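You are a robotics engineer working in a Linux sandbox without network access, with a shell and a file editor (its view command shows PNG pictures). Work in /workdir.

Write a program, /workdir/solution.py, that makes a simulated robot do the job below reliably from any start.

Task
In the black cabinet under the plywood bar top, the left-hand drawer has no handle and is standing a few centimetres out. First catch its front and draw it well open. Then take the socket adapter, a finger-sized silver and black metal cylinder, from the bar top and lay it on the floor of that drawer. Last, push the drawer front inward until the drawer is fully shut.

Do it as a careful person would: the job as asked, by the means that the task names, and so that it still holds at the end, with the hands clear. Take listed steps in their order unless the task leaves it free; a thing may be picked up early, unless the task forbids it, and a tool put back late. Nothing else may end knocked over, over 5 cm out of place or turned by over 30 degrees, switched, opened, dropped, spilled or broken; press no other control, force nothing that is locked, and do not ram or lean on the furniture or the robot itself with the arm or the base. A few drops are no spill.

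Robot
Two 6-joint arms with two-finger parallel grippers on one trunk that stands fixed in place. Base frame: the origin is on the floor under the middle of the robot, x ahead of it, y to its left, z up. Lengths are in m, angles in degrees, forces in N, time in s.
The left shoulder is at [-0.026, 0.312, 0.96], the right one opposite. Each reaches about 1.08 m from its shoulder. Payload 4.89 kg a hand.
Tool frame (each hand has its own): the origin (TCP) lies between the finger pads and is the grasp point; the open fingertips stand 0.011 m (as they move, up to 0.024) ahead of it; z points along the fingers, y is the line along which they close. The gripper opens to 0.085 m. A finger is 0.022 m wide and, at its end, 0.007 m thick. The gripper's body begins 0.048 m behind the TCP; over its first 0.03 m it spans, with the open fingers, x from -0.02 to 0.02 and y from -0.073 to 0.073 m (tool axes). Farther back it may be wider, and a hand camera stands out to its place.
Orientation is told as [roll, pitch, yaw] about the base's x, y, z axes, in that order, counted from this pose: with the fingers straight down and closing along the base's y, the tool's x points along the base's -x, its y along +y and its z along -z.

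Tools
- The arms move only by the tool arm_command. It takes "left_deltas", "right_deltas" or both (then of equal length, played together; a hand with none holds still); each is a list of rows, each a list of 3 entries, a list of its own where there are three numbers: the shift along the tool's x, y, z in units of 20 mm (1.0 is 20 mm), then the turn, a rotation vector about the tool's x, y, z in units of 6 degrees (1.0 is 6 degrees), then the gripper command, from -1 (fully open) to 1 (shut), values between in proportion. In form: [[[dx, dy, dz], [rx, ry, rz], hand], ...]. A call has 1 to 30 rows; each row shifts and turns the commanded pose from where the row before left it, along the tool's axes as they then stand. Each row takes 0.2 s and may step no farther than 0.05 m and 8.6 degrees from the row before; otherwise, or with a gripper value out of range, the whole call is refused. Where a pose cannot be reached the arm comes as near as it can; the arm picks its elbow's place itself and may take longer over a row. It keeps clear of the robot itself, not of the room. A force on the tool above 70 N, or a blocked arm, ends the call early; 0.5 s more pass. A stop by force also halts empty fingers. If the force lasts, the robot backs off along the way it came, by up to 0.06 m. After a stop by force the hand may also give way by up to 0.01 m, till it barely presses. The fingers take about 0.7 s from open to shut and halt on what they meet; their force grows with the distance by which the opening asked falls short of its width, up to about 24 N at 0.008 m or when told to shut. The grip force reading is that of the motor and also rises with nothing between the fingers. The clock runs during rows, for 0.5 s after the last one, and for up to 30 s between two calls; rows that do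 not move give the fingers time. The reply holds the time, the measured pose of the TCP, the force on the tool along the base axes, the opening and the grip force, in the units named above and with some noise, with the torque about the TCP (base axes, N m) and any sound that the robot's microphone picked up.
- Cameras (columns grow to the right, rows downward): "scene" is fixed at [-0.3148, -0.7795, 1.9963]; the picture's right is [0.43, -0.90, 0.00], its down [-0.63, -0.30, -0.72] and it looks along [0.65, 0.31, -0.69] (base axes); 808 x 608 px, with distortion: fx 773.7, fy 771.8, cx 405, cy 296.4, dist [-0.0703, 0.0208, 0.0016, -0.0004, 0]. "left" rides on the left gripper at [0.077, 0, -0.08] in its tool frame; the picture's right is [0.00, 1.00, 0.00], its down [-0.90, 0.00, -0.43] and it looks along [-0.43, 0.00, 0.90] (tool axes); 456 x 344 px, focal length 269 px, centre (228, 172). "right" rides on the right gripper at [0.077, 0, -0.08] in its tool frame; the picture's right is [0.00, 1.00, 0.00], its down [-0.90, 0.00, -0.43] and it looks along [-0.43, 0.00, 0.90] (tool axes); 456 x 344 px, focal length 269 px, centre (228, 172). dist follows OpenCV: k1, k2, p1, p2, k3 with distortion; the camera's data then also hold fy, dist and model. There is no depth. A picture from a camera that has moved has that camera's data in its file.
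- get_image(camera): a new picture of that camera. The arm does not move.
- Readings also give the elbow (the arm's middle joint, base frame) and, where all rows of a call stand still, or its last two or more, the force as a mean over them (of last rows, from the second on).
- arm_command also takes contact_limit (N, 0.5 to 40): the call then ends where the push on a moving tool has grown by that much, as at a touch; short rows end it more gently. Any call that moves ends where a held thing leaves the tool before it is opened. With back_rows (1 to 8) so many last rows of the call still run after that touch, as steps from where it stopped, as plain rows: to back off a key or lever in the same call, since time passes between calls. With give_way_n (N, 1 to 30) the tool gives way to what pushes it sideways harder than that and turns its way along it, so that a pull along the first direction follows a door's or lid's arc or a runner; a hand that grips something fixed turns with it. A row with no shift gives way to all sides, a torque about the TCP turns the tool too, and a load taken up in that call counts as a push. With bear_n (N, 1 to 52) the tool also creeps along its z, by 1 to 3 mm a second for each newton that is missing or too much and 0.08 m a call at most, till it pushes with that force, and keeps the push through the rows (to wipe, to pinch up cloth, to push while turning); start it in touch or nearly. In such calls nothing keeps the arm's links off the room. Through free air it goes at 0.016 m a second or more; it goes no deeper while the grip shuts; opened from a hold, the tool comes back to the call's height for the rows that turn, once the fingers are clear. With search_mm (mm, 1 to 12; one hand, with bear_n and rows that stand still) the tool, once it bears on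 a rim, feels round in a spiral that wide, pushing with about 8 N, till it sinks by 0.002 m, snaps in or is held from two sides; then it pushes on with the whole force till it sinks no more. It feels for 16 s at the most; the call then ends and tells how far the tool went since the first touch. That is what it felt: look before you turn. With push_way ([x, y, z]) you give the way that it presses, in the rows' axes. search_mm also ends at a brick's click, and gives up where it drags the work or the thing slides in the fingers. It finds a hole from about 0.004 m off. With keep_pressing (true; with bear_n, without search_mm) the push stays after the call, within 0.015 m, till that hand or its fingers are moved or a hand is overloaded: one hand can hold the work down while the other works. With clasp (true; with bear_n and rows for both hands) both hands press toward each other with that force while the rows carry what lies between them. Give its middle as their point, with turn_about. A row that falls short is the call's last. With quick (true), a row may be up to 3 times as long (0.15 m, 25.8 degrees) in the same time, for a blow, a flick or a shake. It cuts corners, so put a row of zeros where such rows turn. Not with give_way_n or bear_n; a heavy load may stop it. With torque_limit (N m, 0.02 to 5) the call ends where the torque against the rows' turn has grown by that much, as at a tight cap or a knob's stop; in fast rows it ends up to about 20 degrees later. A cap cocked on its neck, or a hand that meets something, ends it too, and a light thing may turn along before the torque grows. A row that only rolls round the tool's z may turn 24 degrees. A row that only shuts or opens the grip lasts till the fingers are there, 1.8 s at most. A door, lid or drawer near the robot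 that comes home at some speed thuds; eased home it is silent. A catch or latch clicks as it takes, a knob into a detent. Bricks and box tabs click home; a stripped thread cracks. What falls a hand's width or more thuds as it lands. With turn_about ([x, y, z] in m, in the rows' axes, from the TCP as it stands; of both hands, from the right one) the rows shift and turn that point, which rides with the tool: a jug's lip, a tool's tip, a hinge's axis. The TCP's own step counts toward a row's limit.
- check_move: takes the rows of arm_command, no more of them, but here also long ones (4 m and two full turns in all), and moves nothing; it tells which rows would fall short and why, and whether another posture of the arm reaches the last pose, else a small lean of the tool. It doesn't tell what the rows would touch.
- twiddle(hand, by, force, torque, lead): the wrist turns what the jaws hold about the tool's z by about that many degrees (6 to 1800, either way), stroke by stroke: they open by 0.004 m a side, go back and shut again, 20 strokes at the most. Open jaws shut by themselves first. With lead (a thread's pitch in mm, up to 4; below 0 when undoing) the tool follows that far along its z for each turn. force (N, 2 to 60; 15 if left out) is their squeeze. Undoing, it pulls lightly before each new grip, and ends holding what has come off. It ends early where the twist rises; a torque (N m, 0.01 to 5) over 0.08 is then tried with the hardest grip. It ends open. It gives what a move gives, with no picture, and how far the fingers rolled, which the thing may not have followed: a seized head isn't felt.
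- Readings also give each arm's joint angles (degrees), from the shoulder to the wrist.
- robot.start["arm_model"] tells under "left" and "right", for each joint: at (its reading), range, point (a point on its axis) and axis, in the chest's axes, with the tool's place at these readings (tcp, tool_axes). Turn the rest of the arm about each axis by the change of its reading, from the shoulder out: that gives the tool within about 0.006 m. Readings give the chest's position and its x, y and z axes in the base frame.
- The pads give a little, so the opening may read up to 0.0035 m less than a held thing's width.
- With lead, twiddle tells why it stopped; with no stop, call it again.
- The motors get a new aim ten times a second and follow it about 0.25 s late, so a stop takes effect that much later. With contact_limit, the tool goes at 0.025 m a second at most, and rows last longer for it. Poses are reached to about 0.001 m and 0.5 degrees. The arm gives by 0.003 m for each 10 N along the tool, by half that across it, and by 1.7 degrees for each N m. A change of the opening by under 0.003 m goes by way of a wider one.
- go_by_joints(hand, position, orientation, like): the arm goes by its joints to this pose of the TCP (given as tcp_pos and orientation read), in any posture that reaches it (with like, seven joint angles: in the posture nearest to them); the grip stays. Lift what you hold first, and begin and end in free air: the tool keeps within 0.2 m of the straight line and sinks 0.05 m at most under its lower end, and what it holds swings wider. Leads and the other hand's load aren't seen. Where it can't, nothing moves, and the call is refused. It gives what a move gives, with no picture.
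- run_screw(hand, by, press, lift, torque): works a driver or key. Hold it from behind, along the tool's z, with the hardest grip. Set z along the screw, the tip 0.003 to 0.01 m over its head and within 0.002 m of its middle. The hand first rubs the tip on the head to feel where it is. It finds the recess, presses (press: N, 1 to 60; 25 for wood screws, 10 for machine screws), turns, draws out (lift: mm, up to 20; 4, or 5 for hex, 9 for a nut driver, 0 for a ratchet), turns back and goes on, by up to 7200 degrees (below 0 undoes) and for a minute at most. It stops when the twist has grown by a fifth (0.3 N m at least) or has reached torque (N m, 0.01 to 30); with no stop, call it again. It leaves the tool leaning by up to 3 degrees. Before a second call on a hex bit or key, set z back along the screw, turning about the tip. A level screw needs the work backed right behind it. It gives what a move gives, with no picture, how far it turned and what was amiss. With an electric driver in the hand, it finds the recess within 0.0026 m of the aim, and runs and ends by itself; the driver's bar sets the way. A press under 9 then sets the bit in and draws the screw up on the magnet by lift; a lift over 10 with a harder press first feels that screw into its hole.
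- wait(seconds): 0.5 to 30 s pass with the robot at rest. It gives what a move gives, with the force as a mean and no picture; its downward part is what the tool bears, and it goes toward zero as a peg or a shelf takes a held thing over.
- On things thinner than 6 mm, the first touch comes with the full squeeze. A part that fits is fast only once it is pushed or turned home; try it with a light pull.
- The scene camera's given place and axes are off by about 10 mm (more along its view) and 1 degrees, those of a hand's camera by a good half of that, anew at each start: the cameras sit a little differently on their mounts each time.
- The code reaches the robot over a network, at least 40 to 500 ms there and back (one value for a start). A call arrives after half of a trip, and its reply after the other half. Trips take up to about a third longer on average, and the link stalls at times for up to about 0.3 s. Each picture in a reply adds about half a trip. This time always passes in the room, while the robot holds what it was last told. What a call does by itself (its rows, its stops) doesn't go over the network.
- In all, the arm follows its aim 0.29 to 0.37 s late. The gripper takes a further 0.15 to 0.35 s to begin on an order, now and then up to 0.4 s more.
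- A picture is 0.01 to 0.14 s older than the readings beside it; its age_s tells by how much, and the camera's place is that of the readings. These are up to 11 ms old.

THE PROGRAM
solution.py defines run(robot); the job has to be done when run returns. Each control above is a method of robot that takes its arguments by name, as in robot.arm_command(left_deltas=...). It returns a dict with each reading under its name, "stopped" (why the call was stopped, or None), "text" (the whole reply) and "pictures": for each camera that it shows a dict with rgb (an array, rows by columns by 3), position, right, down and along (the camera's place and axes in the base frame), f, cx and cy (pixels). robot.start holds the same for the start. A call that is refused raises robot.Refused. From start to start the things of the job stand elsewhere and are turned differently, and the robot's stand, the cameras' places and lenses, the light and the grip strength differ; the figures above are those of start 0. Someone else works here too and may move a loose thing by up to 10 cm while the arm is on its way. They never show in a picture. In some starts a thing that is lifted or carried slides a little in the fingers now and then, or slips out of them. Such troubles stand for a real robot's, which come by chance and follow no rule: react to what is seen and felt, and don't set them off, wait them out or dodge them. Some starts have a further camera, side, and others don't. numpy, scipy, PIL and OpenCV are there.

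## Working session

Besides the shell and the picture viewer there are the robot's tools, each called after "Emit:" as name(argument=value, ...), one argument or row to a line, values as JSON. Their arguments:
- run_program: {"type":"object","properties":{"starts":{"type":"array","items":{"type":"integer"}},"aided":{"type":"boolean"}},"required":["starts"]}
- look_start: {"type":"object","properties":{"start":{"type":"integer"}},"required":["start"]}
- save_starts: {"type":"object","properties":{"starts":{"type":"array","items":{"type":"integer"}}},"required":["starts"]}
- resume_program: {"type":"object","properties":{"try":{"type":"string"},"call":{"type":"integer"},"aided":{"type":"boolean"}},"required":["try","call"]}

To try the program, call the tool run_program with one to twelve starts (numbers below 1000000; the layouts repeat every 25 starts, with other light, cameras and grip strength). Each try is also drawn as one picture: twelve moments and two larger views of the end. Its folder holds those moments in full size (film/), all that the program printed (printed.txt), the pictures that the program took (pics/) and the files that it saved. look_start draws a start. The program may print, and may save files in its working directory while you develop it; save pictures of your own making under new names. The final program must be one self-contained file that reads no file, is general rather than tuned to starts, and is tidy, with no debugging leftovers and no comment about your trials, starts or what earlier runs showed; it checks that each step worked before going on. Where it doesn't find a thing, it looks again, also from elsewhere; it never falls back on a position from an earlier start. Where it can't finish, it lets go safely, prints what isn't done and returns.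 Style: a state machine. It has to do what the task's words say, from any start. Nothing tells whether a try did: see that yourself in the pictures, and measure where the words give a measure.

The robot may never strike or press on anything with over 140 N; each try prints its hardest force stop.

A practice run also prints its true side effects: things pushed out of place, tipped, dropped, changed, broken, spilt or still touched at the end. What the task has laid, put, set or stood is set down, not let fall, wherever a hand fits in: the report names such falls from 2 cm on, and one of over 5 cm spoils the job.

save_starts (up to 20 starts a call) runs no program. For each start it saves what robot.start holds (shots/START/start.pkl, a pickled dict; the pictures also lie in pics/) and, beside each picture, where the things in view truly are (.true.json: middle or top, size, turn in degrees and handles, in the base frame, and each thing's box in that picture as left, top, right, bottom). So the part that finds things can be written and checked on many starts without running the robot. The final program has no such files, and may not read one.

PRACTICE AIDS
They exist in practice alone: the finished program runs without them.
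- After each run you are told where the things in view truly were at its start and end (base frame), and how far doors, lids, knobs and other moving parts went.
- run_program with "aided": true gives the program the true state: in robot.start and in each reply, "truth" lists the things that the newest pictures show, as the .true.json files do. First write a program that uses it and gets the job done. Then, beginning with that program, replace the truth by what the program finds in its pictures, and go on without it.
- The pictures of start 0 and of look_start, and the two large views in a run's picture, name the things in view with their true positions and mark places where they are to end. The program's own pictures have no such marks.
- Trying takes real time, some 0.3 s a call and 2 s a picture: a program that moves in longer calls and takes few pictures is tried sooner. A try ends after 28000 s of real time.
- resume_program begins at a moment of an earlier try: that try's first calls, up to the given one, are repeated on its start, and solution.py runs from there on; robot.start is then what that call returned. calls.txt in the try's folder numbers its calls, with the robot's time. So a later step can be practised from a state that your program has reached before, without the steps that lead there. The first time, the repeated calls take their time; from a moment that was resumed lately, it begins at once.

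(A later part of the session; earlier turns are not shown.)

```bash
cd /workdir && cat dev/p1_head.py dev/p2_see.py
```

```text
"""Open the handleless drawer, lay the socket adapter on its floor, shut the drawer.

Everything is found with the hand cameras, each calibrated on its own fingers.
Cabinet frame: the origin is on the floor under the middle of the drawer's opening,
x points into the cabinet, y to the left, z up. Lengths in m, angles in degrees.
"""
import itertools
from collections import Counter
from dataclasses import dataclass, replace

import cv2
import numpy as np
from scipy import ndimage
from scipy.optimize import least_squares
from scipy.spatial.transform import Rotation

# Sizes of the furniture, in the cabinet frame.
BAR_EDGE, BAR_UNDER, BAR_TOP = 0.039, 1.06, 1.08
LIP_X, LIP_Z, COUNTER_TOP = -0.036, 0.879, 0.914
COUNTER_LEFT, COUNTER_RIGHT = 0.26, -0.68
FRONT_TOP, FRONT_BOTTOM, FRONT_THICK, FRONT_HALF = 0.851, 0.695, 0.0195, 0.2
WALL_TOP, WALL_INNER, WALL_OUTER = 0.812, 0.161, 0.175
FLOOR_Z, FLOOR_START, FLOOR_END = 0.722, 0.03, 0.368   # start, end: behind the front
DRAW_TO, FULLY_OPEN, WELL_OPEN, HOOK_SLACK = 0.352, 0.335, 0.29, 0.008
FREE_ABOVE, FREE_BEFORE = 1.16, -0.12    # the hand is free above this z, or short of this x

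# The surfaces that the adapter may lie on, by their height: how far they extend in x and y,
# and where to look at them from (x, y, z, lean).
EXTENTS = {BAR_TOP: ((BAR_EDGE, 0.5), (-0.6, 0.6)),
           COUNTER_TOP: ((LIP_X, 0.22), (COUNTER_RIGHT, COUNTER_LEFT)),
           FLOOR_Z: ((-0.33, 0.07), (-WALL_INNER, WALL_INNER))}
VIEWPOINTS = {BAR_TOP: [(x, y, 1.33, lean) for x, lean in ((-0.08, 32), (-0.17, 25))
                        for y in (0, -0.15, 0.15, -0.3, 0.3)],
              COUNTER_TOP: [(-0.1, y, 1.12, 30) for y in (0, 0.15, -0.15, -0.35)],
              FLOOR_Z: [(-0.19, 0, 1.08, -13), (-0.2, 0.04, 1.0, -8), (-0.2, -0.04, 1.0, -8),
                        (-0.14, 0, 0.9, 28)]}

# The adapter.
LENGTH, RADIUS, BLACK_RADIUS = 0.075, 0.011, 0.009
GRIP_OFFSET = 0.01                          # from its middle toward the silver end
TIP_GAP = 0.002                             # left under the fingertips when it is gripped
HOVER, CARRY_LIFT, ENTRY_RISE = 0.09, 0.025, 0.22

# The hand, in the tool frame.
FULL_OPENING, FINGER_HALF, TIP_OPEN, TIP_SHUT = 0.085, 0.011, 0.011, 0.024
LENS = np.array([0.077, 0.0, -0.08])
LENS_AXES = np.array([[0, 1, 0], [-0.9026, 0, -0.4304], [-0.4304, 0, 0.9026]]).T
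UP = np.array([0.0, 0.0, 1.0])
POINTING_DOWN = np.diag([-1.0, 1.0, -1.0])


class GiveUp(Exception):
    """The job can't be carried on."""


# ---------------------------------------------------------------- geometry

def turn(axis, degrees):
    """Rotation matrix (or a stack of them) about the axis 'x', 'y' or 'z'."""
    angle = np.radians(np.asarray(degrees, float))[..., None]
    return Rotation.from_rotvec(angle * np.eye(3)["xyz".index(axis)]).as_matrix()


def tool_axes(heading, lean, spin=0.0):
    """Tool axes with the fingers leaning from straight down toward a heading.

    With spin 0 the camera hangs under the leaning hand, with 180 it rides on top.
    """
    return turn("z", heading) @ turn("y", -np.asarray(lean)) @ POINTING_DOWN @ turn("z", spin)


def level(heading):
    """Level unit vector (or a stack of them) along a heading."""
    return turn("z", heading)[..., 0]


def wrapped(degrees, period=360.0):
    return (degrees + period / 2) % period - period / 2


def unit(vectors):
    return vectors / np.linalg.norm(vectors, axis=-1, keepdims=True)


def grid(*ranges):
    return np.array(list(itertools.product(*ranges)), float)


def points(x, y, z):
    return np.stack(np.broadcast_arrays(x, y, z), -1).astype(float)


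def tip_length(opening):
    """How far the fingertips stand ahead of the TCP at an opening."""
    return TIP_SHUT - (TIP_SHUT - TIP_OPEN) * (opening / FULL_OPENING) ** 2


@dataclass
class Cabinet:
    """Where the cabinet stands in the base frame, and how far the drawer is out."""
    x: float
    y: float
    yaw: float
    opening: float = 0.0

    def to_base(self, local):
        return np.asarray(local, float) @ turn("z", self.yaw).T + [self.x, self.y, 0]

    def to_local(self, place):
        return (np.asarray(place) - [self.x, self.y, 0]) @ turn("z", self.yaw)

    def tool(self, lean, spin=0.0):
        return tool_axes(self.yaw, lean, spin)

    def clearance(self, places):
        """Distance of base-frame points from the furniture."""
        front = -self.opening
        boxes = np.array([
            [[BAR_EDGE, -1.0, BAR_UNDER], [0.8, 2.0, BAR_TOP]],
            [[0.105, 0.17, COUNTER_TOP], [0.6, COUNTER_LEFT, BAR_UNDER]],
            [[LIP_X - 0.002, COUNTER_RIGHT, LIP_Z], [0.6, COUNTER_LEFT, COUNTER_TOP]],
            [[-FRONT_THICK, COUNTER_RIGHT, 0], [0.6, -WALL_OUTER, LIP_Z]],
            [[0, WALL_OUTER, 0], [0.6, COUNTER_LEFT, LIP_Z]],
            [[0, -WALL_OUTER, WALL_TOP], [0.6, WALL_OUTER, LIP_Z]],
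            [[front - FRONT_THICK, -FRONT_HALF, FRONT_BOTTOM], [front, FRONT_HALF, FRONT_TOP]],
            [[front, WALL_INNER, FRONT_BOTTOM], [0, WALL_OUTER, WALL_TOP]],
            [[front, -WALL_OUTER, FRONT_BOTTOM], [0, -WALL_INNER, WALL_TOP]],
            [[front, -WALL_OUTER, FRONT_BOTTOM], [0.6, WALL_OUTER, FLOOR_Z + 0.01]]])
        local = self.to_local(places)[..., None, :]
        outside = np.maximum(np.maximum(boxes[:, 0] - local, local - boxes[:, 1]), 0)
        return np.linalg.norm(outside, axis=-1).min(-1)


# ---------------------------------------------------------------- seeing

class View:
    """A hand camera's picture, its place corrected by the mount's shift and turn."""

    def __init__(self, picture, mount):
        self.told = (np.asarray(picture["position"]),
                     np.column_stack([picture["right"], picture["down"], picture["along"]]))
        self.set_mount(mount)
        self.f = picture["f"]
        self.centre = np.array([picture["cx"], picture["cy"]]) - 0.5
        self.rgb = np.ascontiguousarray(picture["rgb"], np.uint8)
        self.shade = np.log(self.rgb.mean(2) + 15).astype(np.float32)
        self.clear = self._beside_fingers()

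    def set_mount(self, mount):
        position, axes = self.told
        self.position = position + axes @ mount[:3]
        self.axes = axes @ Rotation.from_rotvec(mount[3:]).as_matrix()

    def _beside_fingers(self):
        """Mask of the pixels that the open fingers can't cover."""
        mask = np.ones(self.shade.shape, np.uint8)
        outline = np.array([[0.9, 0.7], [0.9, 0.38], [0.5, 0.1], [0.28, 0.1],
                            [0.25, 0.38], [0.37, 0.7]])
        for side in (-1, 1):
            cv2.fillPoly(mask, [np.int32(self.centre + self.f * outline * [side, 1])], 0)
        return mask > 0

    def project(self, places):
        seen = (places - self.position) @ self.axes
        return self.centre + self.f * seen[..., :2] / np.maximum(seen[..., 2:], 1e-4)

    def on_plane(self, pixels, height):
        """Where the rays through the pixels meet a level plane."""
        flat = (np.asarray(pixels, float) - self.centre) / self.f
        rays = points(flat[..., 0], flat[..., 1], 1) @ self.axes.T
        run = (height - self.position[2]) / np.minimum(rays[..., 2:], -1e-4)
        return self.position + rays * run

    def sample(self, places, image=None):
        """The image's values at base-frame points, NaN where they are not seen."""
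        image = np.where(self.clear, self.shade if image is None else image, np.nan)
        return value_at(image, self.project(places))


def value_at(image, pixels):
    """The image's values between its pixels; NaN outside it."""
    return ndimage.map_coordinates(image, [pixels[..., 1], pixels[..., 0]], order=1, cval=np.nan)


def square_to(lines):
    return unit(lines[:, ::-1] * [1, -1])


def snap(image, pixels, ways, reach):
    """Move each pixel along its way to the steepest rise nearby. Gives them and the rises."""
    offsets = np.arange(-reach, reach + 0.01, 0.1)
    ways = ways[:, None]
    across = pixels[:, None] + offsets[:, None] * ways
    step = value_at(image, across + ways) - value_at(image, across - ways)
    step[np.isnan(step).any(1)] = 0
    weight = np.maximum(step - 0.8 * step.max(1, keepdims=True), 1e-9)
    return pixels + ways[:, 0] * (weight @ offsets / weight.sum(1))[:, None], step.max(1)


def finger_outline():
    """Tool-frame points on the open fingertips' outline, and the outline's direction."""
    places, directions = [], []
    for side in (-1, 1):
        corners = np.array([[0.0095, 0.0502, 0.0032], [0.0095, 0.0502, 0.0092],
                            [0.0095, 0.0421, 0.0092], [-0.0095, 0.0421, 0.0092],
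                            [-0.0095, 0.0421, -0.02]]) * [1, side, 1]
        for a, b in zip(corners, corners[1:]):
            for share in np.linspace(0.2, 0.8, 5):
                places.append(a + share * (b - a))
                directions.append(side * (a - b))
    return np.array(places), np.array(directions)


def fit_mount(view):
    """The camera's shift and turn on its mount, from the fingers against a light ground."""
    outline, direction = finger_outline()
    grey = ndimage.gaussian_filter(view.rgb.mean(2), 0.7)

    def pixels(places, shift, rotation=np.eye(3)):
        seen = ((places - LENS) @ LENS_AXES - shift) @ rotation
        return view.centre + view.f * seen[..., :2] / seen[..., 2:]

    outward = square_to(pixels(outline + 0.01 * direction, 0) - pixels(outline, 0))
    shifts = grid(*[np.arange(-0.018, 0.0181, 0.001)] * 3)
    at = pixels(outline, shifts[:, None])
    contrast = value_at(grey, at + 2.5 * outward) - value_at(grey, at - 2.5 * outward)
    best = np.nan_to_num(contrast).mean(1).argmax()
    edge, rise = snap(grey, at[best], outward, 5)

    def misses(mount):
        model = pixels(outline, mount[:3], Rotation.from_rotvec(mount[3:]).as_matrix())
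        return np.r_[((model - edge) * outward).sum(1), mount[:3] / 0.008, mount[3:] / 0.008]

    fit = least_squares(misses, np.r_[shifts[best], 0, 0, 0], loss="soft_l1", x_scale=0.01)
    good = (np.abs(fit.fun[:len(edge)]) < 1) & (rise > 25)
    return fit.x if good.mean() > 0.8 else None


def contrast_at(views, poses, groups):
    """For each pose (x, y, yaw): how much lighter each group's light points are than its dark."""
    rotations = turn("z", poses[:, 2]).transpose(0, 2, 1)
    origins = points(poses[:, :1], poses[:, 1:2], 0)
    scores = []
    for light, dark in groups:
        light, dark = (p.reshape(-1, 3) @ rotations + origins for p in (light, dark))
        steps = np.hstack([np.clip(v.sample(light) - v.sample(dark), -0.8, 0.8) for v in views])
        seen = np.isfinite(steps).sum(1)
        scores.append(np.nansum(steps, 1) / np.maximum(seen, 0.3 * light.shape[1]))
    return np.array(scores)


def furniture_edges():
    """The counter's lip, its left end and the bar top's edge, and which side of each is light."""
    y = np.arange(-0.6, 0.245, 0.015)
    return [(points(LIP_X, y, LIP_Z), np.array([1.0, 0, 0])),
            (points(np.arange(-0.02, 0.13, 0.005), COUNTER_LEFT, COUNTER_TOP - 0.003),
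             np.array([0, -1.0, 0])),
            (points(BAR_EDGE, y + 0.1, BAR_TOP), np.array([1.0, 0, 0]))]


def refine_cabinet(view, cabinet):
    """Search for the counter's lip and left end near a guess. None if they don't show."""
    pose = np.array([cabinet.x, cabinet.y, cabinet.yaw])
    lip, end, _ = furniture_edges()
    for reach, width in ((0.05, 0.014), (0.008, 0.005)):
        span = np.linspace(-reach, reach, 25)
        for (line, to_light), moves in ((lip, grid(span, [0], span * 120)),
                                        (end, grid([0], span * 1.5, [0]))):
            offsets = np.multiply.outer([0.3 * width, 0.6 * width, width], to_light)[:, None]
            poses = pose + moves @ turn("z", pose[2]).T
            score = contrast_at([view], poses, [(line + offsets, line - offsets)])[0]
            if score.max() < 0.3:
                return None
            pose = poses[score.argmax()]
    return Cabinet(*pose)


def fit_cabinet(views, cabinet, mount):
    """Fit the cabinet's pose to its edges in one camera's views, and that camera's mount too.

    The fingers don't tell how the camera is turned about them; the edges do.
    """
    fingertips = (TIP_OPEN * UP - LENS) @ LENS_AXES

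    def placed(unknown):
        swing = np.r_[unknown[3:], 0]
        turned = mount + np.r_[np.cross(fingertips, swing), swing]
        for view in views:
            view.set_mount(turned)
        return Cabinet(*unknown[:3]), turned

    def sightings(cabinet, reach):
        for view, (line, to_light) in itertools.product(views, furniture_edges()):
            at = view.project(cabinet.to_base(line))
            lighter = view.project(cabinet.to_base(line + 0.01 * to_light)) - at
            across = square_to(np.gradient(at, axis=0) + 1e-9)
            across *= np.sign((lighter * across).sum(1, keepdims=True))
            edge, rise = snap(np.where(view.clear, view.shade, np.nan), at, across, reach)
            seen = rise > 0.15
            yield view, line[seen], edge[seen], across[seen]

    def misses(unknown):
        cabinet = placed(unknown)[0]
        return np.concatenate([((view.project(cabinet.to_base(line)) - edge) * across).sum(1)
                               for view, line, edge, across in found] + [unknown[3:] / 0.008])

    unknown = np.array([cabinet.x, cabinet.y, cabinet.yaw, 0, 0])
    for reach in (7, 3):
        found = list(sightings(placed(unknown)[0], reach))
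        fit = least_squares(misses, unknown, x_scale=[0.01, 0.01, 1, 0.01, 0.01],
                            loss="cauchy", f_scale=reach / 5)
        unknown = fit.x
    return placed(unknown) if (np.abs(fit.fun) < 1).sum() > 60 else (None, None)


def guess_cabinet(views):
    """Search the room ahead for a light counter over a black front, with a free left end."""
    y = np.linspace(-0.6, 0.2, 14)
    x = np.linspace(0.0, 0.12, 4)
    z = np.linspace(0.2, 0.5, 4)
    groups = [(points(LIP_X + 0.02, y, COUNTER_TOP), points(np.where(y > -0.2, -0.08, -0.02), y, 0.8)),
              (points(-0.07, y, 0.1), points(-0.02, y, 0.25)),
              (points(x, COUNTER_LEFT - 0.03, COUNTER_TOP), points(x, COUNTER_LEFT + 0.03, COUNTER_TOP)),
              (points(-0.02, 0.3, z), points(-0.02, 0.17, z))]
    lines = grid(np.arange(0.4, 1.21, 0.015), np.arange(-0.7, 0.71, 0.1), np.arange(-90, 91, 3))

    def as_poses(rows):
        return rows[:, :1] * level(rows[:, 2]) + rows[:, 1:2] * level(rows[:, 2] + 90) + rows * UP

    best = lines[np.argsort(-contrast_at(views, as_poses(lines), groups[:2]).sum(0))[:600]]
    poses = as_poses((best[:, None] + grid([0], np.arange(-0.1, 0.11, 0.02), [0])).reshape(-1, 3))
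    score = np.array([1, 1, 1, 0.5]) @ contrast_at(views, poses, groups)
    return Cabinet(*poses[score.argmax()]) if score.max() > 1.5 else None


def measure_opening(view, cabinet):
    """How far the drawer is out, from where light wood shows behind the black front.

    The camera has to stand nearer to the robot than the front. None if no wood shows.
    """
    lip = cabinet.to_base([LIP_X, 0, LIP_Z])
    last = cabinet.to_local(view.on_plane(view.project(lip), FRONT_TOP))[0]
    x = np.arange(cabinet.to_local(view.position)[0], last - 0.004, 0.001)
    strip = cabinet.to_base(points(x[:, None], np.linspace(-0.13, 0.13, 53), FRONT_TOP))
    red, _, blue = np.moveaxis(view.rgb.astype(np.float32), 2, 0)
    wood = view.sample(strip, np.log(np.maximum(red + 2 * np.minimum(red - blue, 0), 0) + 15))
    wood = np.array([np.percentile(row[np.isfinite(row)], 70) if np.isfinite(row).sum() > 10
                     else np.nan for row in wood])
    steps = np.nan_to_num([np.percentile(wood[i + 2:i + 12], 20) - np.median(wood[i - 24:i - 1])
                           for i in range(24, len(x) - 11)])
    if not len(steps) or steps.max() < 0.35:
        return None
    first = np.flatnonzero(steps > max(0.35, 0.6 * steps.max()))[0] + 24
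    rise = np.nan_to_num(wood[first + 1:first + 13] - wood[first - 3:first + 9])
    return -x[first - 1 + rise.argmax()]


@dataclass
class Adapter:
    """The adapter at rest on a surface: its middle, and the heading of its silver end."""
    middle: np.ndarray
    heading: float
    ground: float


def half_outline(camera, middles, toward_end, radius):
    """Points round one half of each adapter as a camera sees it, and the way outward at them."""
    end = middles + LENGTH / 2 * toward_end
    ray = unit(end - camera)
    side = unit(np.cross(toward_end, ray))
    beyond = np.cross(ray, side)
    squash = np.abs((toward_end * ray).sum(-1, keepdims=True))
    flank = np.linspace(0.85, 0.08, 5) * LENGTH / 2
    back = np.r_[flank, np.zeros(5), flank[::-1]][:, None]
    angle = np.radians(np.r_[np.zeros(5), np.linspace(40, 140, 5), np.full(5, 180)])[:, None]
    rim = np.cos(angle) * side + squash * np.sin(angle) * beyond
    outward = (squash + 0.05) * np.cos(angle) * side + np.sin(angle) * beyond
    return end - back * toward_end + radius * rim, unit(outward)


def likeness(view, tint, poses, ground, gap):
    """For each pose (x, y, heading): how well a greenish half and a dark half stand out there."""
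    middles, along = points(poses[:, :1], poses[:, 1:2], ground + RADIUS), level(poses[:, 2])[:, None]
    score, tints = 0, []
    for toward_end, radius, image in ((along, RADIUS, tint / 0.12 - view.shade / 3),
                                      (-along, BLACK_RADIUS, tint / 0.25 - view.shade / 0.7)):
        places, outward = half_outline(view.position, middles, toward_end, radius)
        step = view.sample(places - gap * outward, image) - view.sample(places + gap * outward, image)
        score += np.nan_to_num(np.tanh(step)).mean(1)
        tints.append(np.nan_to_num(view.sample(places - radius / 2 * outward, tint)).mean(1))
    return score + 0.3 * np.tanh((tints[0] - tints[1]) / 0.08) + 2 * np.minimum(tints[0], 0.12)


def find_adapter(view, cabinet, ground):
    """The adapter on a surface, sought round the greenest spots. None if it doesn't show."""
    smooth = ndimage.gaussian_filter(np.log(view.rgb + 10.0), (0.7, 0.7, 0))
    red, green, blue = np.moveaxis(smooth, 2, 0)
    tint = green - red - np.maximum(blue - green - 0.2, 0)
    x, y = (np.arange(*extent, 0.004) for extent in EXTENTS[ground])
    cells = cabinet.to_base(points(x[:, None], y, ground + RADIUS))
    tints = view.sample(cells, tint)
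    seen = np.isfinite(tints)
    if not seen.any():
        return None
    tints[~seen] = np.median(tints[seen])
    spot = ndimage.gaussian_filter(tints, 2) - ndimage.gaussian_filter(tints, 8)
    peaks = seen & (spot == ndimage.maximum_filter(spot, 7)) & (spot > 0.015)
    along, across, half_turn = grid(np.arange(-0.042, 0.01, 0.004), np.linspace(-0.009, 0.009, 7),
                                    np.arange(0, 180, 10)).T
    nudges = grid(range(-4, 5), range(-4, 5), range(-6000, 6001, 1500))
    best, most = None, 1.5
    for seed, flip in itertools.product(cells[peaks][np.argsort(-spot[peaks])[:6]], (0, 180)):
        heading = half_turn + flip
        middles = seed + along[:, None] * level(heading) + across[:, None] * level(heading + 90)
        poses = np.column_stack([middles[:, :2], heading])
        pixel = np.linalg.norm(seed - view.position) / view.f
        for gap, step in ((0.004, 0.0015), (0.002 + pixel, 0.0005), (0.001 + pixel, 0)):
            score = likeness(view, tint, poses, ground, gap)
            pose = poses[score.argmax()]
            poses = pose + step * nudges
        if score.max() > most:
            best, most = Adapter(np.r_[pose[:2], ground + RADIUS], pose[2], ground), score.max()
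    return best


# What the adapter and the opened fingers cover when it is laid down, in the cabinet's axes.
LENGTHWISE = np.vstack([grid(np.linspace(-LENGTH / 2, LENGTH / 2, 12), [-RADIUS, RADIUS], [0]),
                        grid(np.linspace(-0.02, 0.02, 6), [-0.026, -0.018, 0.018, 0.026], [0])])
CROSSWISE = grid([-0.012, 0, 0.012], np.linspace(-0.05, 0.05, 15), [0])


class FloorMap:
    """The drawer's floor seen from above: how far each place is from what lies there."""
    CELL = 0.002

    def __init__(self, view, cabinet):
        self.cabinet = cabinet
        self.x = np.arange(FLOOR_START, FLOOR_END + 0.03, self.CELL) - cabinet.opening
        self.y = np.arange(-WALL_INNER + 0.006, WALL_INNER - 0.006, self.CELL)
        shade = view.sample(cabinet.to_base(points(self.x[:, None], self.y, FLOOR_Z + 0.005)))
        seen = np.isfinite(shade)
        shade = np.where(seen, shade, np.median(shade[seen]))
        wood = ndimage.grey_closing(shade, size=(21, 21))
        free = seen & (shade > wood - 0.45) & (wood > np.median(shade) - 0.8)
        self.room = ndimage.distance_transform_edt(np.pad(free, 1))[1:-1, 1:-1] * self.CELL

    def room_at(self, places):
        local = self.cabinet.to_local(places)
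        cells = [(local[..., 0] - self.x[0]) / self.CELL, (local[..., 1] - self.y[0]) / self.CELL]
        return ndimage.map_coordinates(self.room, cells, order=1)

    def best_spot(self, footprint, side=1):
        """The frontmost place with room for a footprint, rather on one side; None if none."""
        x = self.x[self.x < FLOOR_END - self.cabinet.opening - LENGTH / 2]
        middles = grid(x[::2], self.y[np.abs(self.y) < 0.068][::3], [FLOOR_Z + RADIUS])
        room = self.room_at(self.cabinet.to_base(middles[:, None] + footprint)).min(1)
        best = np.argmax(np.minimum(room, 0.014) + middles @ [-0.01, 0.001 * side, 0])
        return self.cabinet.to_base(middles[best]) if room[best] > 0.004 else None
```

```bash
cd /workdir && cat dev/p3_move.py dev/p4_plan.py
```

```text
# ---------------------------------------------------------------- moving

class ArmModel:
    """Inverse kinematics of one arm (elbow up), worked out in the left arm's mirror image."""

    def __init__(self, side, start):
        model = start["arm_model"][side]
        at, axes = np.array(model["point"]), np.array(model["axis"])
        self.hand = 1 if side == "left" else -1
        self.mirror = np.diag([1.0, self.hand, 1.0])
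        self.base = at[0] + start["chest position"]
        self.upper = np.linalg.norm(np.cross(at[3] - at[1], axes[1]))
        self.fore = np.linalg.norm(np.cross(at[4] - at[3], axes[1]))
        self.aside = abs((at[5] - at[0]) @ axes[1])
        self.link = abs((at[6] - at[5]) @ axes[5])
        self.tool = abs((np.array(model["tcp"]) - at[5]) @ axes[6])
        self.limits = np.delete(np.array(model["range"]), 2, 0)

    def solve(self, tcp, axes):
        """For stacks of poses: joint angles, spare reach, and spheres that cover the arm."""
        place, tool = (tcp - self.base) @ self.mirror, self.mirror @ axes @ self.mirror
        ahead = tool[..., 2]
        wrist = place - self.tool * ahead
        span = np.maximum(np.hypot(wrist[:, 0], wrist[:, 1]), self.aside)
        heading = np.degrees(np.arctan2(wrist[:, 1], wrist[:, 0]) + np.arcsin(self.aside / span))
        forward, outward = level(heading), level(heading + 90)
        link = np.cross(ahead, outward)
        link /= np.linalg.norm(link, axis=1, keepdims=True)
        knuckle = wrist - self.link * link
        fore_end = knuckle + self.aside * outward
        distance = np.linalg.norm(fore_end, axis=1)
        bend = np.arccos(np.clip((distance ** 2 - self.upper ** 2 - self.fore ** 2)
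                                 / (2 * self.upper * self.fore), -1, 1))
        lean = (np.arctan2((fore_end * forward).sum(1), fore_end[:, 2])
                - np.arctan2(self.fore * np.sin(bend), self.upper + self.fore * np.cos(bend)))
        joints = np.degrees(np.column_stack([
            -np.radians(heading), lean, bend,
            lean + bend + np.arctan2(link[:, 2], (link * forward).sum(1)),
            np.arccos(-(ahead * outward).sum(1)),
            np.arctan2(-(link * tool[..., 1]).sum(1), -(link * tool[..., 0]).sum(1))]))
        elbow = self.upper * (np.sin(lean)[:, None] * forward + np.cos(lean)[:, None] * UP)
        links = [elbow + share * (fore_end - elbow) for share in np.linspace(0.3, 1, 6)]
        links += [fore_end + 0.03 * outward, fore_end - 0.06 * outward, knuckle,
                  knuckle - 0.02 * link, wrist - 0.02 * ahead]
        links += [place - back * ahead for back in (0.12, 0.16, 0.2)]
        hand = np.array([[0, -0.053, -0.066], [0, 0, -0.066], [0, 0.053, -0.066],
                         LENS - 0.0125 * LENS_AXES[:, 2]])
        centres = np.concatenate([np.stack(links, 1) @ self.mirror + self.base,
                                  tcp[:, None] + hand @ axes.transpose(0, 2, 1)], 1)
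        radii = np.r_[[0.044] * len(links), [0.021] * len(hand)]
        return joints, self.upper + self.fore - distance, centres, radii

    def margins(self, tcp, axes, cabinet):
        """Spare reach (negative beyond a joint's range) and clearance from the furniture."""
        tcp, axes = np.reshape(tcp, (-1, 3)), np.reshape(axes, (-1, 3, 3))
        axes = np.broadcast_to(axes, (len(tcp), 3, 3))
        joints, spare, centres, radii = self.solve(tcp, axes)
        in_range = ((joints[:, [0, 1, 3, 4, 5]] > self.limits[[0, 1, 3, 4, 5], 0] + 6)
                    & (joints[:, [0, 1, 3, 4, 5]] < self.limits[[0, 1, 3, 4, 5], 1] - 6)).all(1)
        in_range &= (joints[:, 2] < self.limits[2, 1] - 6) & (np.abs(joints[:, 4] - 90) < 60)
        return np.where(in_range, spare, -1), (cabinet.clearance(centres) - radii).min(1)

    def roll(self, tcp, axes):
        """The last joint's angle at a pose, as a turn about the tool's z."""
        return -self.hand * self.solve(tcp[None], axes[None])[0][0, 5]


class Hand:
    """One arm with its gripper and camera."""

    def __init__(self, robot, side):
        self.robot, self.side = robot, side
        self.model = ArmModel(side, robot.start)
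        self.grip = -1.0
        self.mount = None
        self.parked = False
        self._read(robot.start)

    def _read(self, reply):
        self.tcp = np.array(reply[f"{self.side}_tcp_pos"])
        angles = reply[f"{self.side}_orientation"]
        self.axes = Rotation.from_euler("xyz", angles, degrees=True).as_matrix() @ POINTING_DOWN
        self.opening = reply[f"{self.side}_opening"]

    def _send(self, rows, **options):
        """Play rows; False if they were stopped."""
        for first in range(0, len(rows), 30):
            reply = self.robot.arm_command(
                **{f"{self.side}_deltas": rows[first:first + 30]}, **options)
            self._read(reply)
            if reply["stopped"]:
                return False
        return True

    def _still(self, count):
        return [[[0, 0, 0], [0, 0, 0], self.grip]] * count

    def move(self, *poses, speed=0.2, touch=None):
        """Go straight through poses (place, axes). False if the way ended early.

        With touch, the way ends where the push on the hand has grown by so many N.
        """
        tcp, axes, rows = self.tcp, self.axes, []
        for place, target in poses:
            swing = Rotation.from_matrix(axes.T @ target).as_rotvec(degrees=True)
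            count = int(max(np.linalg.norm(place - tcp) / (0.2 * speed),
                            np.linalg.norm(swing) / 8)) + 1
            for _ in range(count):
                shift = (place - tcp) / count @ axes
                rows.append([(shift / 0.02).tolist(), (swing / count / 6).tolist(), self.grip])
                axes = axes @ Rotation.from_rotvec(swing / count, degrees=True).as_matrix()
            tcp = place
        self.parked = False
        if not self._send(rows + self._still(2), **({"contact_limit": touch} if touch else {})):
            return False
        skew = np.degrees(Rotation.from_matrix(self.axes.T @ axes).magnitude())
        return np.linalg.norm(self.tcp - tcp) < 0.012 and skew < 4

    def swing_to(self, place, axes):
        """Poses on the straight way to a pose that turn the last joint within its range."""
        roll = self.model.roll(place, axes) - self.model.roll(self.tcp, self.axes)
        rest = Rotation.from_matrix(self.axes.T @ axes @ turn("z", -roll)).as_rotvec()
        shares = np.linspace(0, 1, int(abs(roll) // 100) + 2)[1:]
        return [(self.tcp + share * (place - self.tcp),
                 self.axes @ Rotation.from_rotvec(share * rest).as_matrix() @ turn("z", share * roll))
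                for share in shares]

    def set_opening(self, opening):
        grip = float(np.clip(1 - 2 * opening / FULL_OPENING, -1, 1))
        if grip != self.grip:
            self.grip = grip
            self._send(self._still(3))

    def look(self):
        picture = self.robot.get_image(camera=self.side)["pictures"][self.side]
        return View(picture, np.zeros(6) if self.mount is None else self.mount)




# ---------------------------------------------------------------- grasp planning

@dataclass
class Hold:
    """The fingertips round a point of the adapter's axis.

    With a positive lean the camera hangs under the hand, with a negative one it is on top.
    """
    point: np.ndarray
    heading: float
    lean: float

    def is_on(self, ground):
        return abs(self.point[2] - RADIUS - ground) < 0.01

    def toward(self, other, share):
        return Hold(self.point + share * (other.point - self.point),
                    self.heading + share * (other.heading - self.heading),
                    self.lean + share * (other.lean - self.lean))

    def backed(self, rise):
        """The same hold, drawn up and back; more flatly from under the bar top."""
        limit = 60 if self.is_on(COUNTER_TOP) else 32
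        way = tool_axes(self.heading, np.clip(self.lean, -limit, limit))[:, 2]
        return Hold(self.point + rise * way / way[2], self.heading, self.lean)


@dataclass
class Grasp:
    """A way to take the adapter and to set it down again."""
    hand: Hand
    skew: float       # of the hand against the adapter, which turns into line; 90 is end to end
    source: Hold
    target: Hold

    @property
    def width(self):
        return LENGTH if self.skew == 90 else 2 * RADIUS

    @property
    def spread(self):
        """The opening that goes round the adapter with a little to spare."""
        return min(self.width + 0.018 + 0.0006 * abs(self.skew), FULL_OPENING)

    def is_like(self, other):
        mine, theirs = self.source, other.source
        return (self.hand is other.hand and np.linalg.norm(mine.point - theirs.point) < 0.015
                and abs(wrapped(mine.heading - theirs.heading)) < 10 and abs(mine.lean - theirs.lean) < 10)

    def pose(self, hold):
        """The tool's pose for a hold; the fingertips just clear what the adapter lies on."""
        axes, slope = tool_axes(hold.heading, hold.lean), np.radians(abs(self.source.lean))
        beyond = (RADIUS - FINGER_HALF * np.sin(slope) - TIP_GAP) / np.cos(slope)
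        return hold.point - (tip_length(self.width) - beyond) * axes[:, 2], axes

    def fingertips(self):
        """The ground that the fingertips sweep as they close."""
        aside = np.linspace(self.width / 2 + 0.004, self.spread / 2 + 0.007, 4)
        swept = grid(np.linspace(-FINGER_HALF, FINGER_HALF, 5), np.r_[aside, -aside], [0])
        return self.source.point + swept @ turn("z", self.source.heading).T

    def glide(self, start, end):
        """Holds from one to another, turning the way round that the last joint allows."""
        roll = self.hand.model.roll(*self.pose(end)) - self.hand.model.roll(*self.pose(start))
        swing = wrapped(end.heading - start.heading + roll) - roll
        end = Hold(end.point, start.heading + swing, end.lean)
        return [start.toward(end, share) for share in np.linspace(0, 1, 7)]

    def way(self, cabinet):
        """Poses from just over the source to just over the target."""
        source, target = self.source, self.target
        lifted, entry = source.backed(CARRY_LIFT), target.backed(ENTRY_RISE)
        if target.is_on(BAR_TOP):
            holds = self.glide(lifted, target.backed(CARRY_LIFT))[:-1]
        elif source.is_on(BAR_TOP):
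            height, crossing = lifted.point[2], np.clip(cabinet.to_local(source.point)[1], -0.09, 0.09)
            edge = Hold(cabinet.to_base([BAR_EDGE + 0.02, crossing, height]), target.heading,
                        max(source.lean, target.lean, key=abs))
            holds = [*self.glide(lifted, edge), replace(target, point=np.r_[entry.point[:2], height]), entry]
        elif source.is_on(COUNTER_TOP):
            holds = self.glide(lifted, entry)
        else:
            holds = [lifted, *self.glide(source.backed(HOVER), target.backed(HOVER))]
        return [self.pose(hold) for hold in (*holds, target.backed(CARRY_LIFT))]

    def margin(self, cabinet):
        """The least room left, in reach and round the arm, on the whole way."""
        def least(poses):
            spare, clearance = self.hand.model.margins(*map(np.array, zip(*poses)), cabinet)
            return min(spare.min() - 0.01, clearance.min() - 0.006)

        ends = least([self.pose(hold.backed(rise)) for hold in (self.source, self.target)
                      for rise in (0, HOVER / 2, HOVER)])
        return ends if ends < 0 else min(ends, least(self.way(cabinet)))


def best_grasp(costed, cabinet, failed=()):
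    """Of (cost, grasp) pairs the workable one that is cheapest, given its margin and past failures."""
    best, least = None, np.inf
    for cost, grasp in sorted(costed, key=lambda pair: pair[0]):
        if cost >= least:
            break
        margin, failures = grasp.margin(cabinet), sum(map(grasp.is_like, failed))
        cost += 400 * max(0.015 - margin, 0) + 15 * failures
        if margin > 0 and failures < 2 and cost < least:
            best, least = grasp, cost
    return best


def grasps_to_lay(hands, adapter, floor, most_tilt=0):
    """Grips that can go straight on into the drawer, leaning in under the counter."""
    on_bar = adapter.ground == BAR_TOP
    leans = range(-54, 43, 4) if on_bar else range(-70, 43, 8)
    offsets = (GRIP_OFFSET,) if on_bar else (GRIP_OFFSET, 0.025, -0.02)
    for hand in hands:
        lengthwise, crosswise = (floor.best_spot(footprint, hand.model.hand)
                                 for footprint in (LENGTHWISE, CROSSWISE))
        for skew, offset, flip, lean in itertools.product(
                (0, 90, -15, 15, -30, 30), offsets, (0, 180), leans):
            if skew == 90:
                spot, laid_lean, tilt, cost = crosswise, 30, 0, 8 + abs(lean) / 8
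                if offset != GRIP_OFFSET or lean < 0 and on_bar:
                    continue
                offset = 0
            else:
                laid_lean = np.clip(lean, 26, 38) if lean > -20 else np.clip(lean, -58, -50)
                spot, tilt = lengthwise, abs(lean - laid_lean)
                cost = abs(lean - 30) / 3 + (skew != 0) * (12 + abs(skew) / 5) + tilt / 2
                cost += 200 * abs(offset - GRIP_OFFSET)
            if spot is None or tilt > most_tilt:
                continue
            heading = floor.cabinet.yaw + 180 * (laid_lean < 0)
            grasp = Grasp(hand, skew,
                          Hold(adapter.middle + offset * level(adapter.heading),
                               adapter.heading + flip + skew, lean),
                          Hold(spot + offset * level(heading + flip), heading, laid_lean))
            if adapter.ground == FLOOR_Z:
                cost += 100 * np.mean(floor.room_at(grasp.fingertips()) < 0.001)
            yield cost + 2 * (hand is not hands[0]), grasp


def grasps_to_fetch(hands, adapter, floor):
    """Far-reaching grips that bring the adapter to where an arm can take it on from."""
    def outward(hand, place):
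        return np.degrees(np.arctan2(*(place - hand.model.base)[1::-1]))

    cabinet = floor.cabinet
    for taker in hands if adapter.ground == BAR_TOP else ():
        side = np.clip(cabinet.to_local(taker.model.base)[1], -0.25, 0.25)
        place = cabinet.to_base([BAR_EDGE + 0.06, side, BAR_TOP + RADIUS])
        staged = Adapter(place, outward(taker, place), BAR_TOP)
        if not best_grasp(grasps_to_lay([taker], staged, floor), cabinet):
            continue
        for hand, skew, flip, lean in itertools.product(
                hands, [*range(-40, 41, 10), 90], (0, 180), range(-60, 61, 6)):
            source = Hold(adapter.middle + (skew != 90) * GRIP_OFFSET * level(adapter.heading),
                          adapter.heading + flip + skew, lean)
            ahead = 180 * (lean < 0)
            aside = np.clip(wrapped(source.heading - ahead - outward(hand, source.point)), -10, 10)
            cost = min(abs(skew), 50) / 4 + abs(lean) / 8
            yield (cost + 2 * (hand is not hands[0]) + 2 * (hand is not taker),
                   Grasp(hand, skew, source, Hold(place, staged.heading + ahead + aside, lean)))
```

```bash
cd /workdir && cat dev/p5_job.py dev/p9_debug.py dev/p9_drop.py
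```

```text
# ---------------------------------------------------------------- the job

class Job:
    """The state machine. Each state is a method that gives the next state's name."""

    VISITS = {"find_cabinet": 4, "measure_cabinet": 4, "draw_open": 5, "check_open": 5,
              "map_floor": 3, "find_adapter": 14, "hover": 24, "grip": 12, "carry": 8,
              "set_down": 8, "check_drawer": 4, "push_shut": 4, "clear_away": 1}

    def __init__(self, robot):
        self.robot = robot
        self.hands = [Hand(robot, "left"), Hand(robot, "right")]
        self.views = [View(robot.start["pictures"][hand.side], np.zeros(6)) for hand in self.hands]
        self.visits = Counter()
        self.to_do = ["draw the drawer open", "lay the adapter in it", "push the drawer shut"]
        self.cabinet = self.floor = self.adapter = self.grasp = None
        self.holding = False

    def run(self):
        state = "find_cabinet"
        while state:
            self.visits[state] += 1
            if self.visits[state] > self.VISITS[state]:
                raise GiveUp(f"step '{state}' did not succeed")
            state = getattr(self, state)()

    # -- helpers

    @property
    def hand(self):
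        return self.hands[0]

    def use(self, hand):
        """Make a hand the working one, with the other out of its way."""
        other = self.hands[1 - self.hands.index(hand)]
        if not other.parked:
            self.hands = [other, hand]
            self.park()
        self.hands = [hand, other]

    def park(self):
        if not self.hand.parked:
            self.travel(np.array([0.3, 0.5 * self.hand.model.hand, 1.3]), POINTING_DOWN)
            self.hand.parked = True

    def travel(self, place, axes):
        """Go through free air, round the bar's edge where the straight way isn't free."""
        hand = self.hand
        ends = self.cabinet.to_local([hand.tcp, place]) if self.cabinet else None
        if ends is not None and ends[:, 2].min() < FREE_ABOVE and ends[:, 0].max() > FREE_BEFORE:
            low = ends[:, 2].argmin()
            corner = [min(ends[low, 0], FREE_BEFORE), ends[low, 1], FREE_ABOVE]
            hand.move(*hand.swing_to(self.cabinet.to_base(corner), (hand.axes, axes)[low]))
        return hand.move(*hand.swing_to(place, axes))

    def can_reach(self, place, axes):
        spare, clearance = self.hand.model.margins(place, axes, self.cabinet)
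        return spare.min() > 0.005 and clearance.min() > 0.005

    def looks(self, *viewpoints):
        """Pictures from viewpoints (x, y, z, lean), cabinet frame, skipping those out of reach."""
        for *local, lean in viewpoints:
            pose = self.cabinet.to_base(local), self.cabinet.tool(lean)
            if self.can_reach(*pose) and self.travel(*pose):
                yield self.hand.look()

    def own_side(self, limit):
        """The cabinet y in front of the working arm, within a limit."""
        return np.clip(self.cabinet.to_local(self.hand.model.base)[1], -limit, limit)

    def calibrate(self):
        """Find the camera's mount from the fingers over the light bar top. Gives that view."""
        y = self.own_side(0.2)
        for view in self.looks(*[(-0.06, y + dy, 1.2, lean) for lean in (20, 30)
                                 for dy in (0, -0.1, 0.1)], (-0.15, y, 1.22, 30)):
            self.hand.mount = fit_mount(view)
            if self.hand.mount is not None:
                return view
        raise GiveUp(f"the {self.hand.side} camera doesn't show its fingers")

    def on_bar(self, places):
        x = self.cabinet.to_local(places)[..., 0]
        return (x > BAR_EDGE + 0.008) & (x < BAR_BACK)

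    def has_adapter(self):
        self.holding = abs(self.hand.opening - self.grasp.width) < 0.008
        return self.holding

    def withdraw(self, rise):
        """Back out along the fingers, and open them."""
        hand = self.hand
        way = hand.axes[:, 2]
        hand.move((hand.tcp + rise * way / way[2], hand.axes), speed=0.1)
        hand.set_opening(FULL_OPENING)

    # -- states

    def find_cabinet(self):
        """Place the cabinet roughly, from the first pictures or else from a look round."""
        if self.visits["find_cabinet"] > 1:
            self.cabinet = None
            place = np.array([0.3, 0.1 * self.visits["find_cabinet"] * self.hand.model.hand, 1.3])
            for heading in (45, 0, -45):
                self.travel(place, tool_axes(heading, 25))
                self.views.append(self.hand.look())
        self.cabinet = guess_cabinet(self.views[-5:])
        return "measure_cabinet" if self.cabinet else "find_cabinet"

    def measure_cabinet(self):
        """Measure the cabinet and the drawer's opening with the nearer hand's camera."""
        self.use(min(self.hands, key=lambda hand: np.hypot(*self.cabinet.to_local(hand.model.base)[:2])))
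        over_bar = self.calibrate()
        wide = next(self.looks((-0.32, 0.05, 1.22, 28)), None)
        self.views += [wide] if wide else []
        guess, before = guess_cabinet(self.views[-5:]), self.cabinet
        if not guess or not wide:
            return "find_cabinet"
        self.cabinet = guess
        if np.hypot(guess.x - before.x, guess.y - before.y) > 0.08:
            return "measure_cabinet"
        self.cabinet = refine_cabinet(wide, guess) or guess
        for near in self.looks((-0.14, 0, 1.05, 5), (-0.2, 0.04, 1.1, 5)):
            cabinet, mount = fit_cabinet([over_bar, wide, near], self.cabinet, self.hand.mount)
            opening = cabinet and measure_opening(near, cabinet)
            if opening:
                self.cabinet, self.hand.mount = replace(cabinet, opening=opening), mount
                return "draw_open"
        return "find_cabinet"

    def draw_open(self):
        """Put one open finger behind the drawer's front and pull, righting the hand on the way."""
        hand, cabinet = self.hand, self.cabinet
        inward = level(cabinet.yaw)

        def hook(opening, slack):
            axes = cabinet.tool(np.interp(opening, [0.1, 0.3], [30, 0]), 90 * hand.model.hand)
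            along = axes[:, 2]
            behind = np.cross(along, level(cabinet.yaw + 90))
            edge = cabinet.to_base([-opening, 0, FRONT_TOP])
            return edge + (slack - FULL_OPENING / 2) * behind + (0.012 - TIP_OPEN) * along, axes

        hooked, axes = hook(cabinet.opening, HOOK_SLACK)
        self.travel(hooked - 0.15 * axes[:, 2], axes)
        hand.move((hooked - 0.05 * axes[:, 2], axes), speed=0.1)
        if hand.move((hooked, axes), touch=4):
            stations = [at for at in (0.1, 0.3) if at > cabinet.opening] + [DRAW_TO]
            hand.move(*[hook(at, 0) for at in stations], touch=15)
            hand.move((hand.tcp + HOOK_SLACK * inward, hand.axes), speed=0.02)
        cabinet.opening += max((hooked - hand.tcp) @ inward, 0)
        self.withdraw(0.13)
        return "check_open"

    def check_open(self):
        """See how far the drawer has come."""
        for expected in (self.cabinet.opening, 0.2, 0.06):
            view = next(self.looks((0.03 - expected, 0, 1.17, 0)), None)
            opening = view and measure_opening(view, self.cabinet)
            if opening:
                self.cabinet.opening = opening
                if opening < (FULLY_OPEN if self.visits["draw_open"] < 3 else WELL_OPEN):
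                    return "draw_open"
                self.to_do.remove("draw the drawer open")
                return "map_floor"
        raise GiveUp("the drawer's front is not to be seen")

    def map_floor(self):
        """Find free floor in the drawer."""
        for view in self.looks(*FLOOR_VIEWS):
            self.floor = FloorMap(view, self.cabinet)
            if self.floor.best_spot(LENGTHWISE) is not None:
                return "find_adapter"
        raise GiveUp("there is no room on the drawer's floor")

    def find_adapter(self):
        """Look along the bar top."""
        first = self.cabinet.to_local(self.adapter.middle)[1] if self.adapter else 0.0
        for view in self.looks(*[(x, first + dy, 1.33, lean) for x, lean in ((-0.08, 32), (-0.17, 25))
                                 for dy in (0, -0.15, 0.15, -0.3, 0.3)]):
            adapter = find_adapter(view, BAR_TOP, self.on_bar)
            if adapter:
                self.adapter = adapter
                return "hover"
        return "check_drawer"

    def hover(self):
        """Choose a grasp, go over the adapter, and see that it still lies there."""
        adapter, cabinet = self.adapter, self.cabinet
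        self.grasp = grasp = (best_grasp(grasps_to_lay(self.hands, adapter, self.floor), cabinet)
                              or best_grasp(grasps_to_fetch(self.hands, adapter, self.floor), cabinet))
        if not grasp:
            raise GiveUp("the adapter is out of reach")
        self.use(grasp.hand)
        if grasp.hand.mount is None:
            self.calibrate()
        self.travel(*grasp.pose(grasp.source.backed(HOVER)))
        return self.take_aim() or "grip"

    def take_aim(self):
        """Correct the grasp by a new picture. Gives a state to go back to if that won't do."""
        before, source = self.adapter, self.grasp.source
        seen = find_adapter(self.hand.look(), BAR_TOP, self.on_bar)
        if not seen:
            return "find_adapter"
        self.adapter, twist = seen, wrapped(seen.heading - before.heading)
        if np.linalg.norm(seen.middle - before.middle) > 0.012 or abs(twist) > 8:
            return "hover"
        source.point = seen.middle + turn("z", twist) @ (source.point - before.middle)
        source.heading += twist
        return None

    def grip(self):
        hand, grasp = self.hand, self.grasp
        hand.move(grasp.pose(grasp.source.backed(0.04)), speed=0.08)
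        again = self.take_aim()
        if again:
            self.withdraw(HOVER - 0.04)
            return again
        hand.move(grasp.pose(grasp.source.backed(0.025)), speed=0.03)
        if hand.move(grasp.pose(grasp.source), speed=0.015, touch=4):
            hand.set_opening(0)
            if self.has_adapter():
                return "carry"
            hand.set_opening(FULL_OPENING)
        self.withdraw(HOVER)
        return "hover"

    def carry(self):
        hand, way = self.hand, self.grasp.way(self.cabinet)
        arrived = hand.move(way[0], speed=0.05) and self.has_adapter() and hand.move(*way[1:], speed=0.12)
        if self.has_adapter():
            if not arrived:
                raise GiveUp("the way with the adapter is blocked")
            return "set_down"
        self.withdraw(HOVER)
        return "find_adapter"

    def set_down(self):
        """Lower the adapter till it is borne, and let go."""
        hand, grasp = self.hand, self.grasp
        place, axes = grasp.pose(grasp.target)
        hand.move((place - TIP_GAP * UP, axes), speed=0.012, touch=3)
        hand.set_opening(min(grasp.width + 0.018, FULL_OPENING))
        self.holding = False
        if grasp.target.point[2] > BAR_TOP:
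            self.withdraw(HOVER)
            self.adapter = Adapter(grasp.target.point, grasp.target.heading)
            return "find_adapter"
        self.withdraw(ENTRY_RISE)
        return "check_drawer"

    def check_drawer(self):
        """See that the adapter lies on the drawer's floor."""
        for view in self.looks(*FLOOR_VIEWS):
            adapter = find_adapter(view, FLOOR_Z, lambda places: self.floor.room_at(places) > 0.004)
            if adapter:
                self.to_do.remove("lay the adapter in it")
                return "push_shut"
        return "find_adapter"

    def push_shut(self):
        """Push the front in with the shut fingertips, easing it home."""
        hand, cabinet = self.hand, self.cabinet

        def tips_at(x, lean):
            slope = np.radians(lean)
            ahead = TIP_SHUT * np.sin(slope) + FINGER_HALF * np.cos(slope)
            return cabinet.to_base([x - FRONT_THICK - ahead, 0, FRONT_TOP - 0.011]), cabinet.tool(lean)

        lean = np.interp(cabinet.opening, [0.1, DRAW_TO], [32, 8])
        place, axes = tips_at(-cabinet.opening - 0.02, lean)
        self.travel(place + 0.13 * UP - 0.03 * level(cabinet.yaw) * (lean > 20), axes)
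        hand.set_opening(0)
        home = False
        if (hand.move((place + 0.05 * UP, axes), speed=0.1) and hand.move((place, axes), touch=5)
                and hand.move(tips_at(-min(cabinet.opening, 0.1), 32), tips_at(-0.015, 32), touch=15)):
            stopped = not hand.move(tips_at(0.016, 32), speed=0.006, touch=10)
            home = stopped and (tips_at(0, 32)[0] - hand.tcp) @ level(cabinet.yaw) < 0.008
        left = (tips_at(0, 32)[0] - hand.tcp) @ level(cabinet.yaw)
        cabinet.opening = 0.0 if home else float(np.clip(left, 0, cabinet.opening))
        hand.move((hand.tcp - 0.03 * level(cabinet.yaw), hand.axes), speed=0.05)
        self.withdraw(0.13)
        if not home:
            return "push_shut"
        self.to_do.remove("push the drawer shut")
        return "clear_away"

    def clear_away(self):
        self.park()


def run(robot):
    job = Job(robot)
    try:
        job.run()
    except (GiveUp, robot.Refused) as trouble:
        print(f"Stopped: {trouble}. Not done: {', '.join(job.to_do)}.")
    else:
        print("Done: the adapter lies in the drawer, and the drawer is shut.")


# DEV ONLY
import pickle, time as _time
np.set_printoptions(precision=4, suppress=True, linewidth=200)
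_J = {}
_log = open('log.txt', 'w')
_print = print
def print(*a):
    if str(a[0]).startswith(('Done', 'Stopped')): _print(*a)
    _log.write(' '.join(map(str, a)).replace('np.float64', '') + '\n'); _log.flush()
def _wrap():
    for name in Job.VISITS:
        def mk(f, name):
            def g(self):
                _J['job'] = self
                print('==', name)
                r = f(self)
                if name in ('find_cabinet', 'measure_cabinet', 'check_open', 'push_shut'): print('   ', self.cabinet)
                if name == 'hover' and self.grasp:
                    g_ = self.grasp; print('   ', g_.hand.side, g_.width, g_.source, g_.target, self.cabinet.to_local(g_.target.point))
                return r
            return g
        setattr(Job, name, mk(getattr(Job, name), name))
    send = Hand._send
    def _send(self, rows, **o):
        ok = send(self, rows, **o); r = _J['reply']; c = _J['job'].cabinet
        print('  ', self.side[0], len(rows), o.get('contact_limit', ''), 'at', c.to_local(self.tcp) if c else self.tcp, 'F', r[self.side + '_ft_force'], 'w', self.opening, 't', r['time_s'], (r['stopped'] or '')[:110], r.get('sound') or r.get('sounds') or '', [l for l in r['text'].split('\n') if 'sound' in l or 'short' in l or 'heard' in l] or '')
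        if _J['job'].holding and len(rows) > 3: self.look()
        return ok
    Hand._send = _send
    read = Hand._read
    def _read(self, reply):
        _J['reply'] = reply; read(self, reply)
    Hand._read = _read
    look = Hand.look
    def _look(self):
        v = look(self); _J.setdefault('views', []).append(dict(v.__dict__, cab=dict(_J['job'].cabinet.__dict__) if _J['job'].cabinet else None, shade=None, clear=None)); print('   view', len(_J['views']) - 1); return v
    Hand.look = _look
    for name in ('find_adapter', 'fit_mount', 'measure_opening', 'refine_cabinet', 'guess_cabinet', 'fit_cabinet'):
        def mk(f, name):
            def g(*a):
                t = _time.process_time(); r = f(*a); print('   ', name, r, '%.1fs' % (_time.process_time() - t)); return r
            return g
        globals()[name] = mk(globals()[name], name)
_wrap()
_run = run
def run(robot):
    try: _run(robot)
    finally: pickle.dump(_J.get('views'), open('views.pkl', 'wb'))


# DEV ONLY: let the first carry into the drawer lose the adapter on the way
_carry = Job.carry
def _drop_carry(self):
    if _J.get('dropped') or self.grasp.target.point[2] > BAR_TOP:
        return _carry(self)
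    rng = np.random.default_rng(int(self.robot.start['pictures']['left']['rgb'].sum()))
    x_drop = rng.choice(DROP_XS) + rng.uniform(-0.01, 0.01)
    hand = self.hand; send = Hand._send
    def _send(h, rows, **o):
        if len(rows) > 10:
            tcp, axes = h.tcp.copy(), h.axes.copy(); hit = None
            for i, row in enumerate(rows):
                tcp += axes @ row[0] * 0.02; axes = axes @ Rotation.from_rotvec(np.array(row[1]) * 6, degrees=True).as_matrix()
                if self.cabinet.to_local(tcp)[0] < x_drop: hit = i; break
            if hit is not None:
                _J['dropped'] = True; print('   DROP at', x_drop, 'row', hit)
                rows = rows[:hit] + [[r[0], r[1], -1.0] for r in rows[hit:hit + 5]]
                if len(rows) > 30: send(h, rows[:-20], **o); rows = rows[-20:]
                send(h, rows, **o); send(h, h._still(3)); return False
        return send(h, rows, **o)
    Hand._send = _send
    try: r = _carry(self)
    finally: Hand._send = send
    if COLLECT and _J.get('dropped'):
        for v in self.looks((-0.1, 0, 1.12, 30), (-0.1, 0.15, 1.12, 30), (-0.1, -0.15, 1.12, 30), (-0.12, 0, 1.0, 30), *FLOOR_VIEWS, (-0.2, 0, 0.92, 0), (-0.14, 0.03, 0.88, 30)): pass
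        raise GiveUp('collected')
    return r
Job.carry = _drop_carry
```

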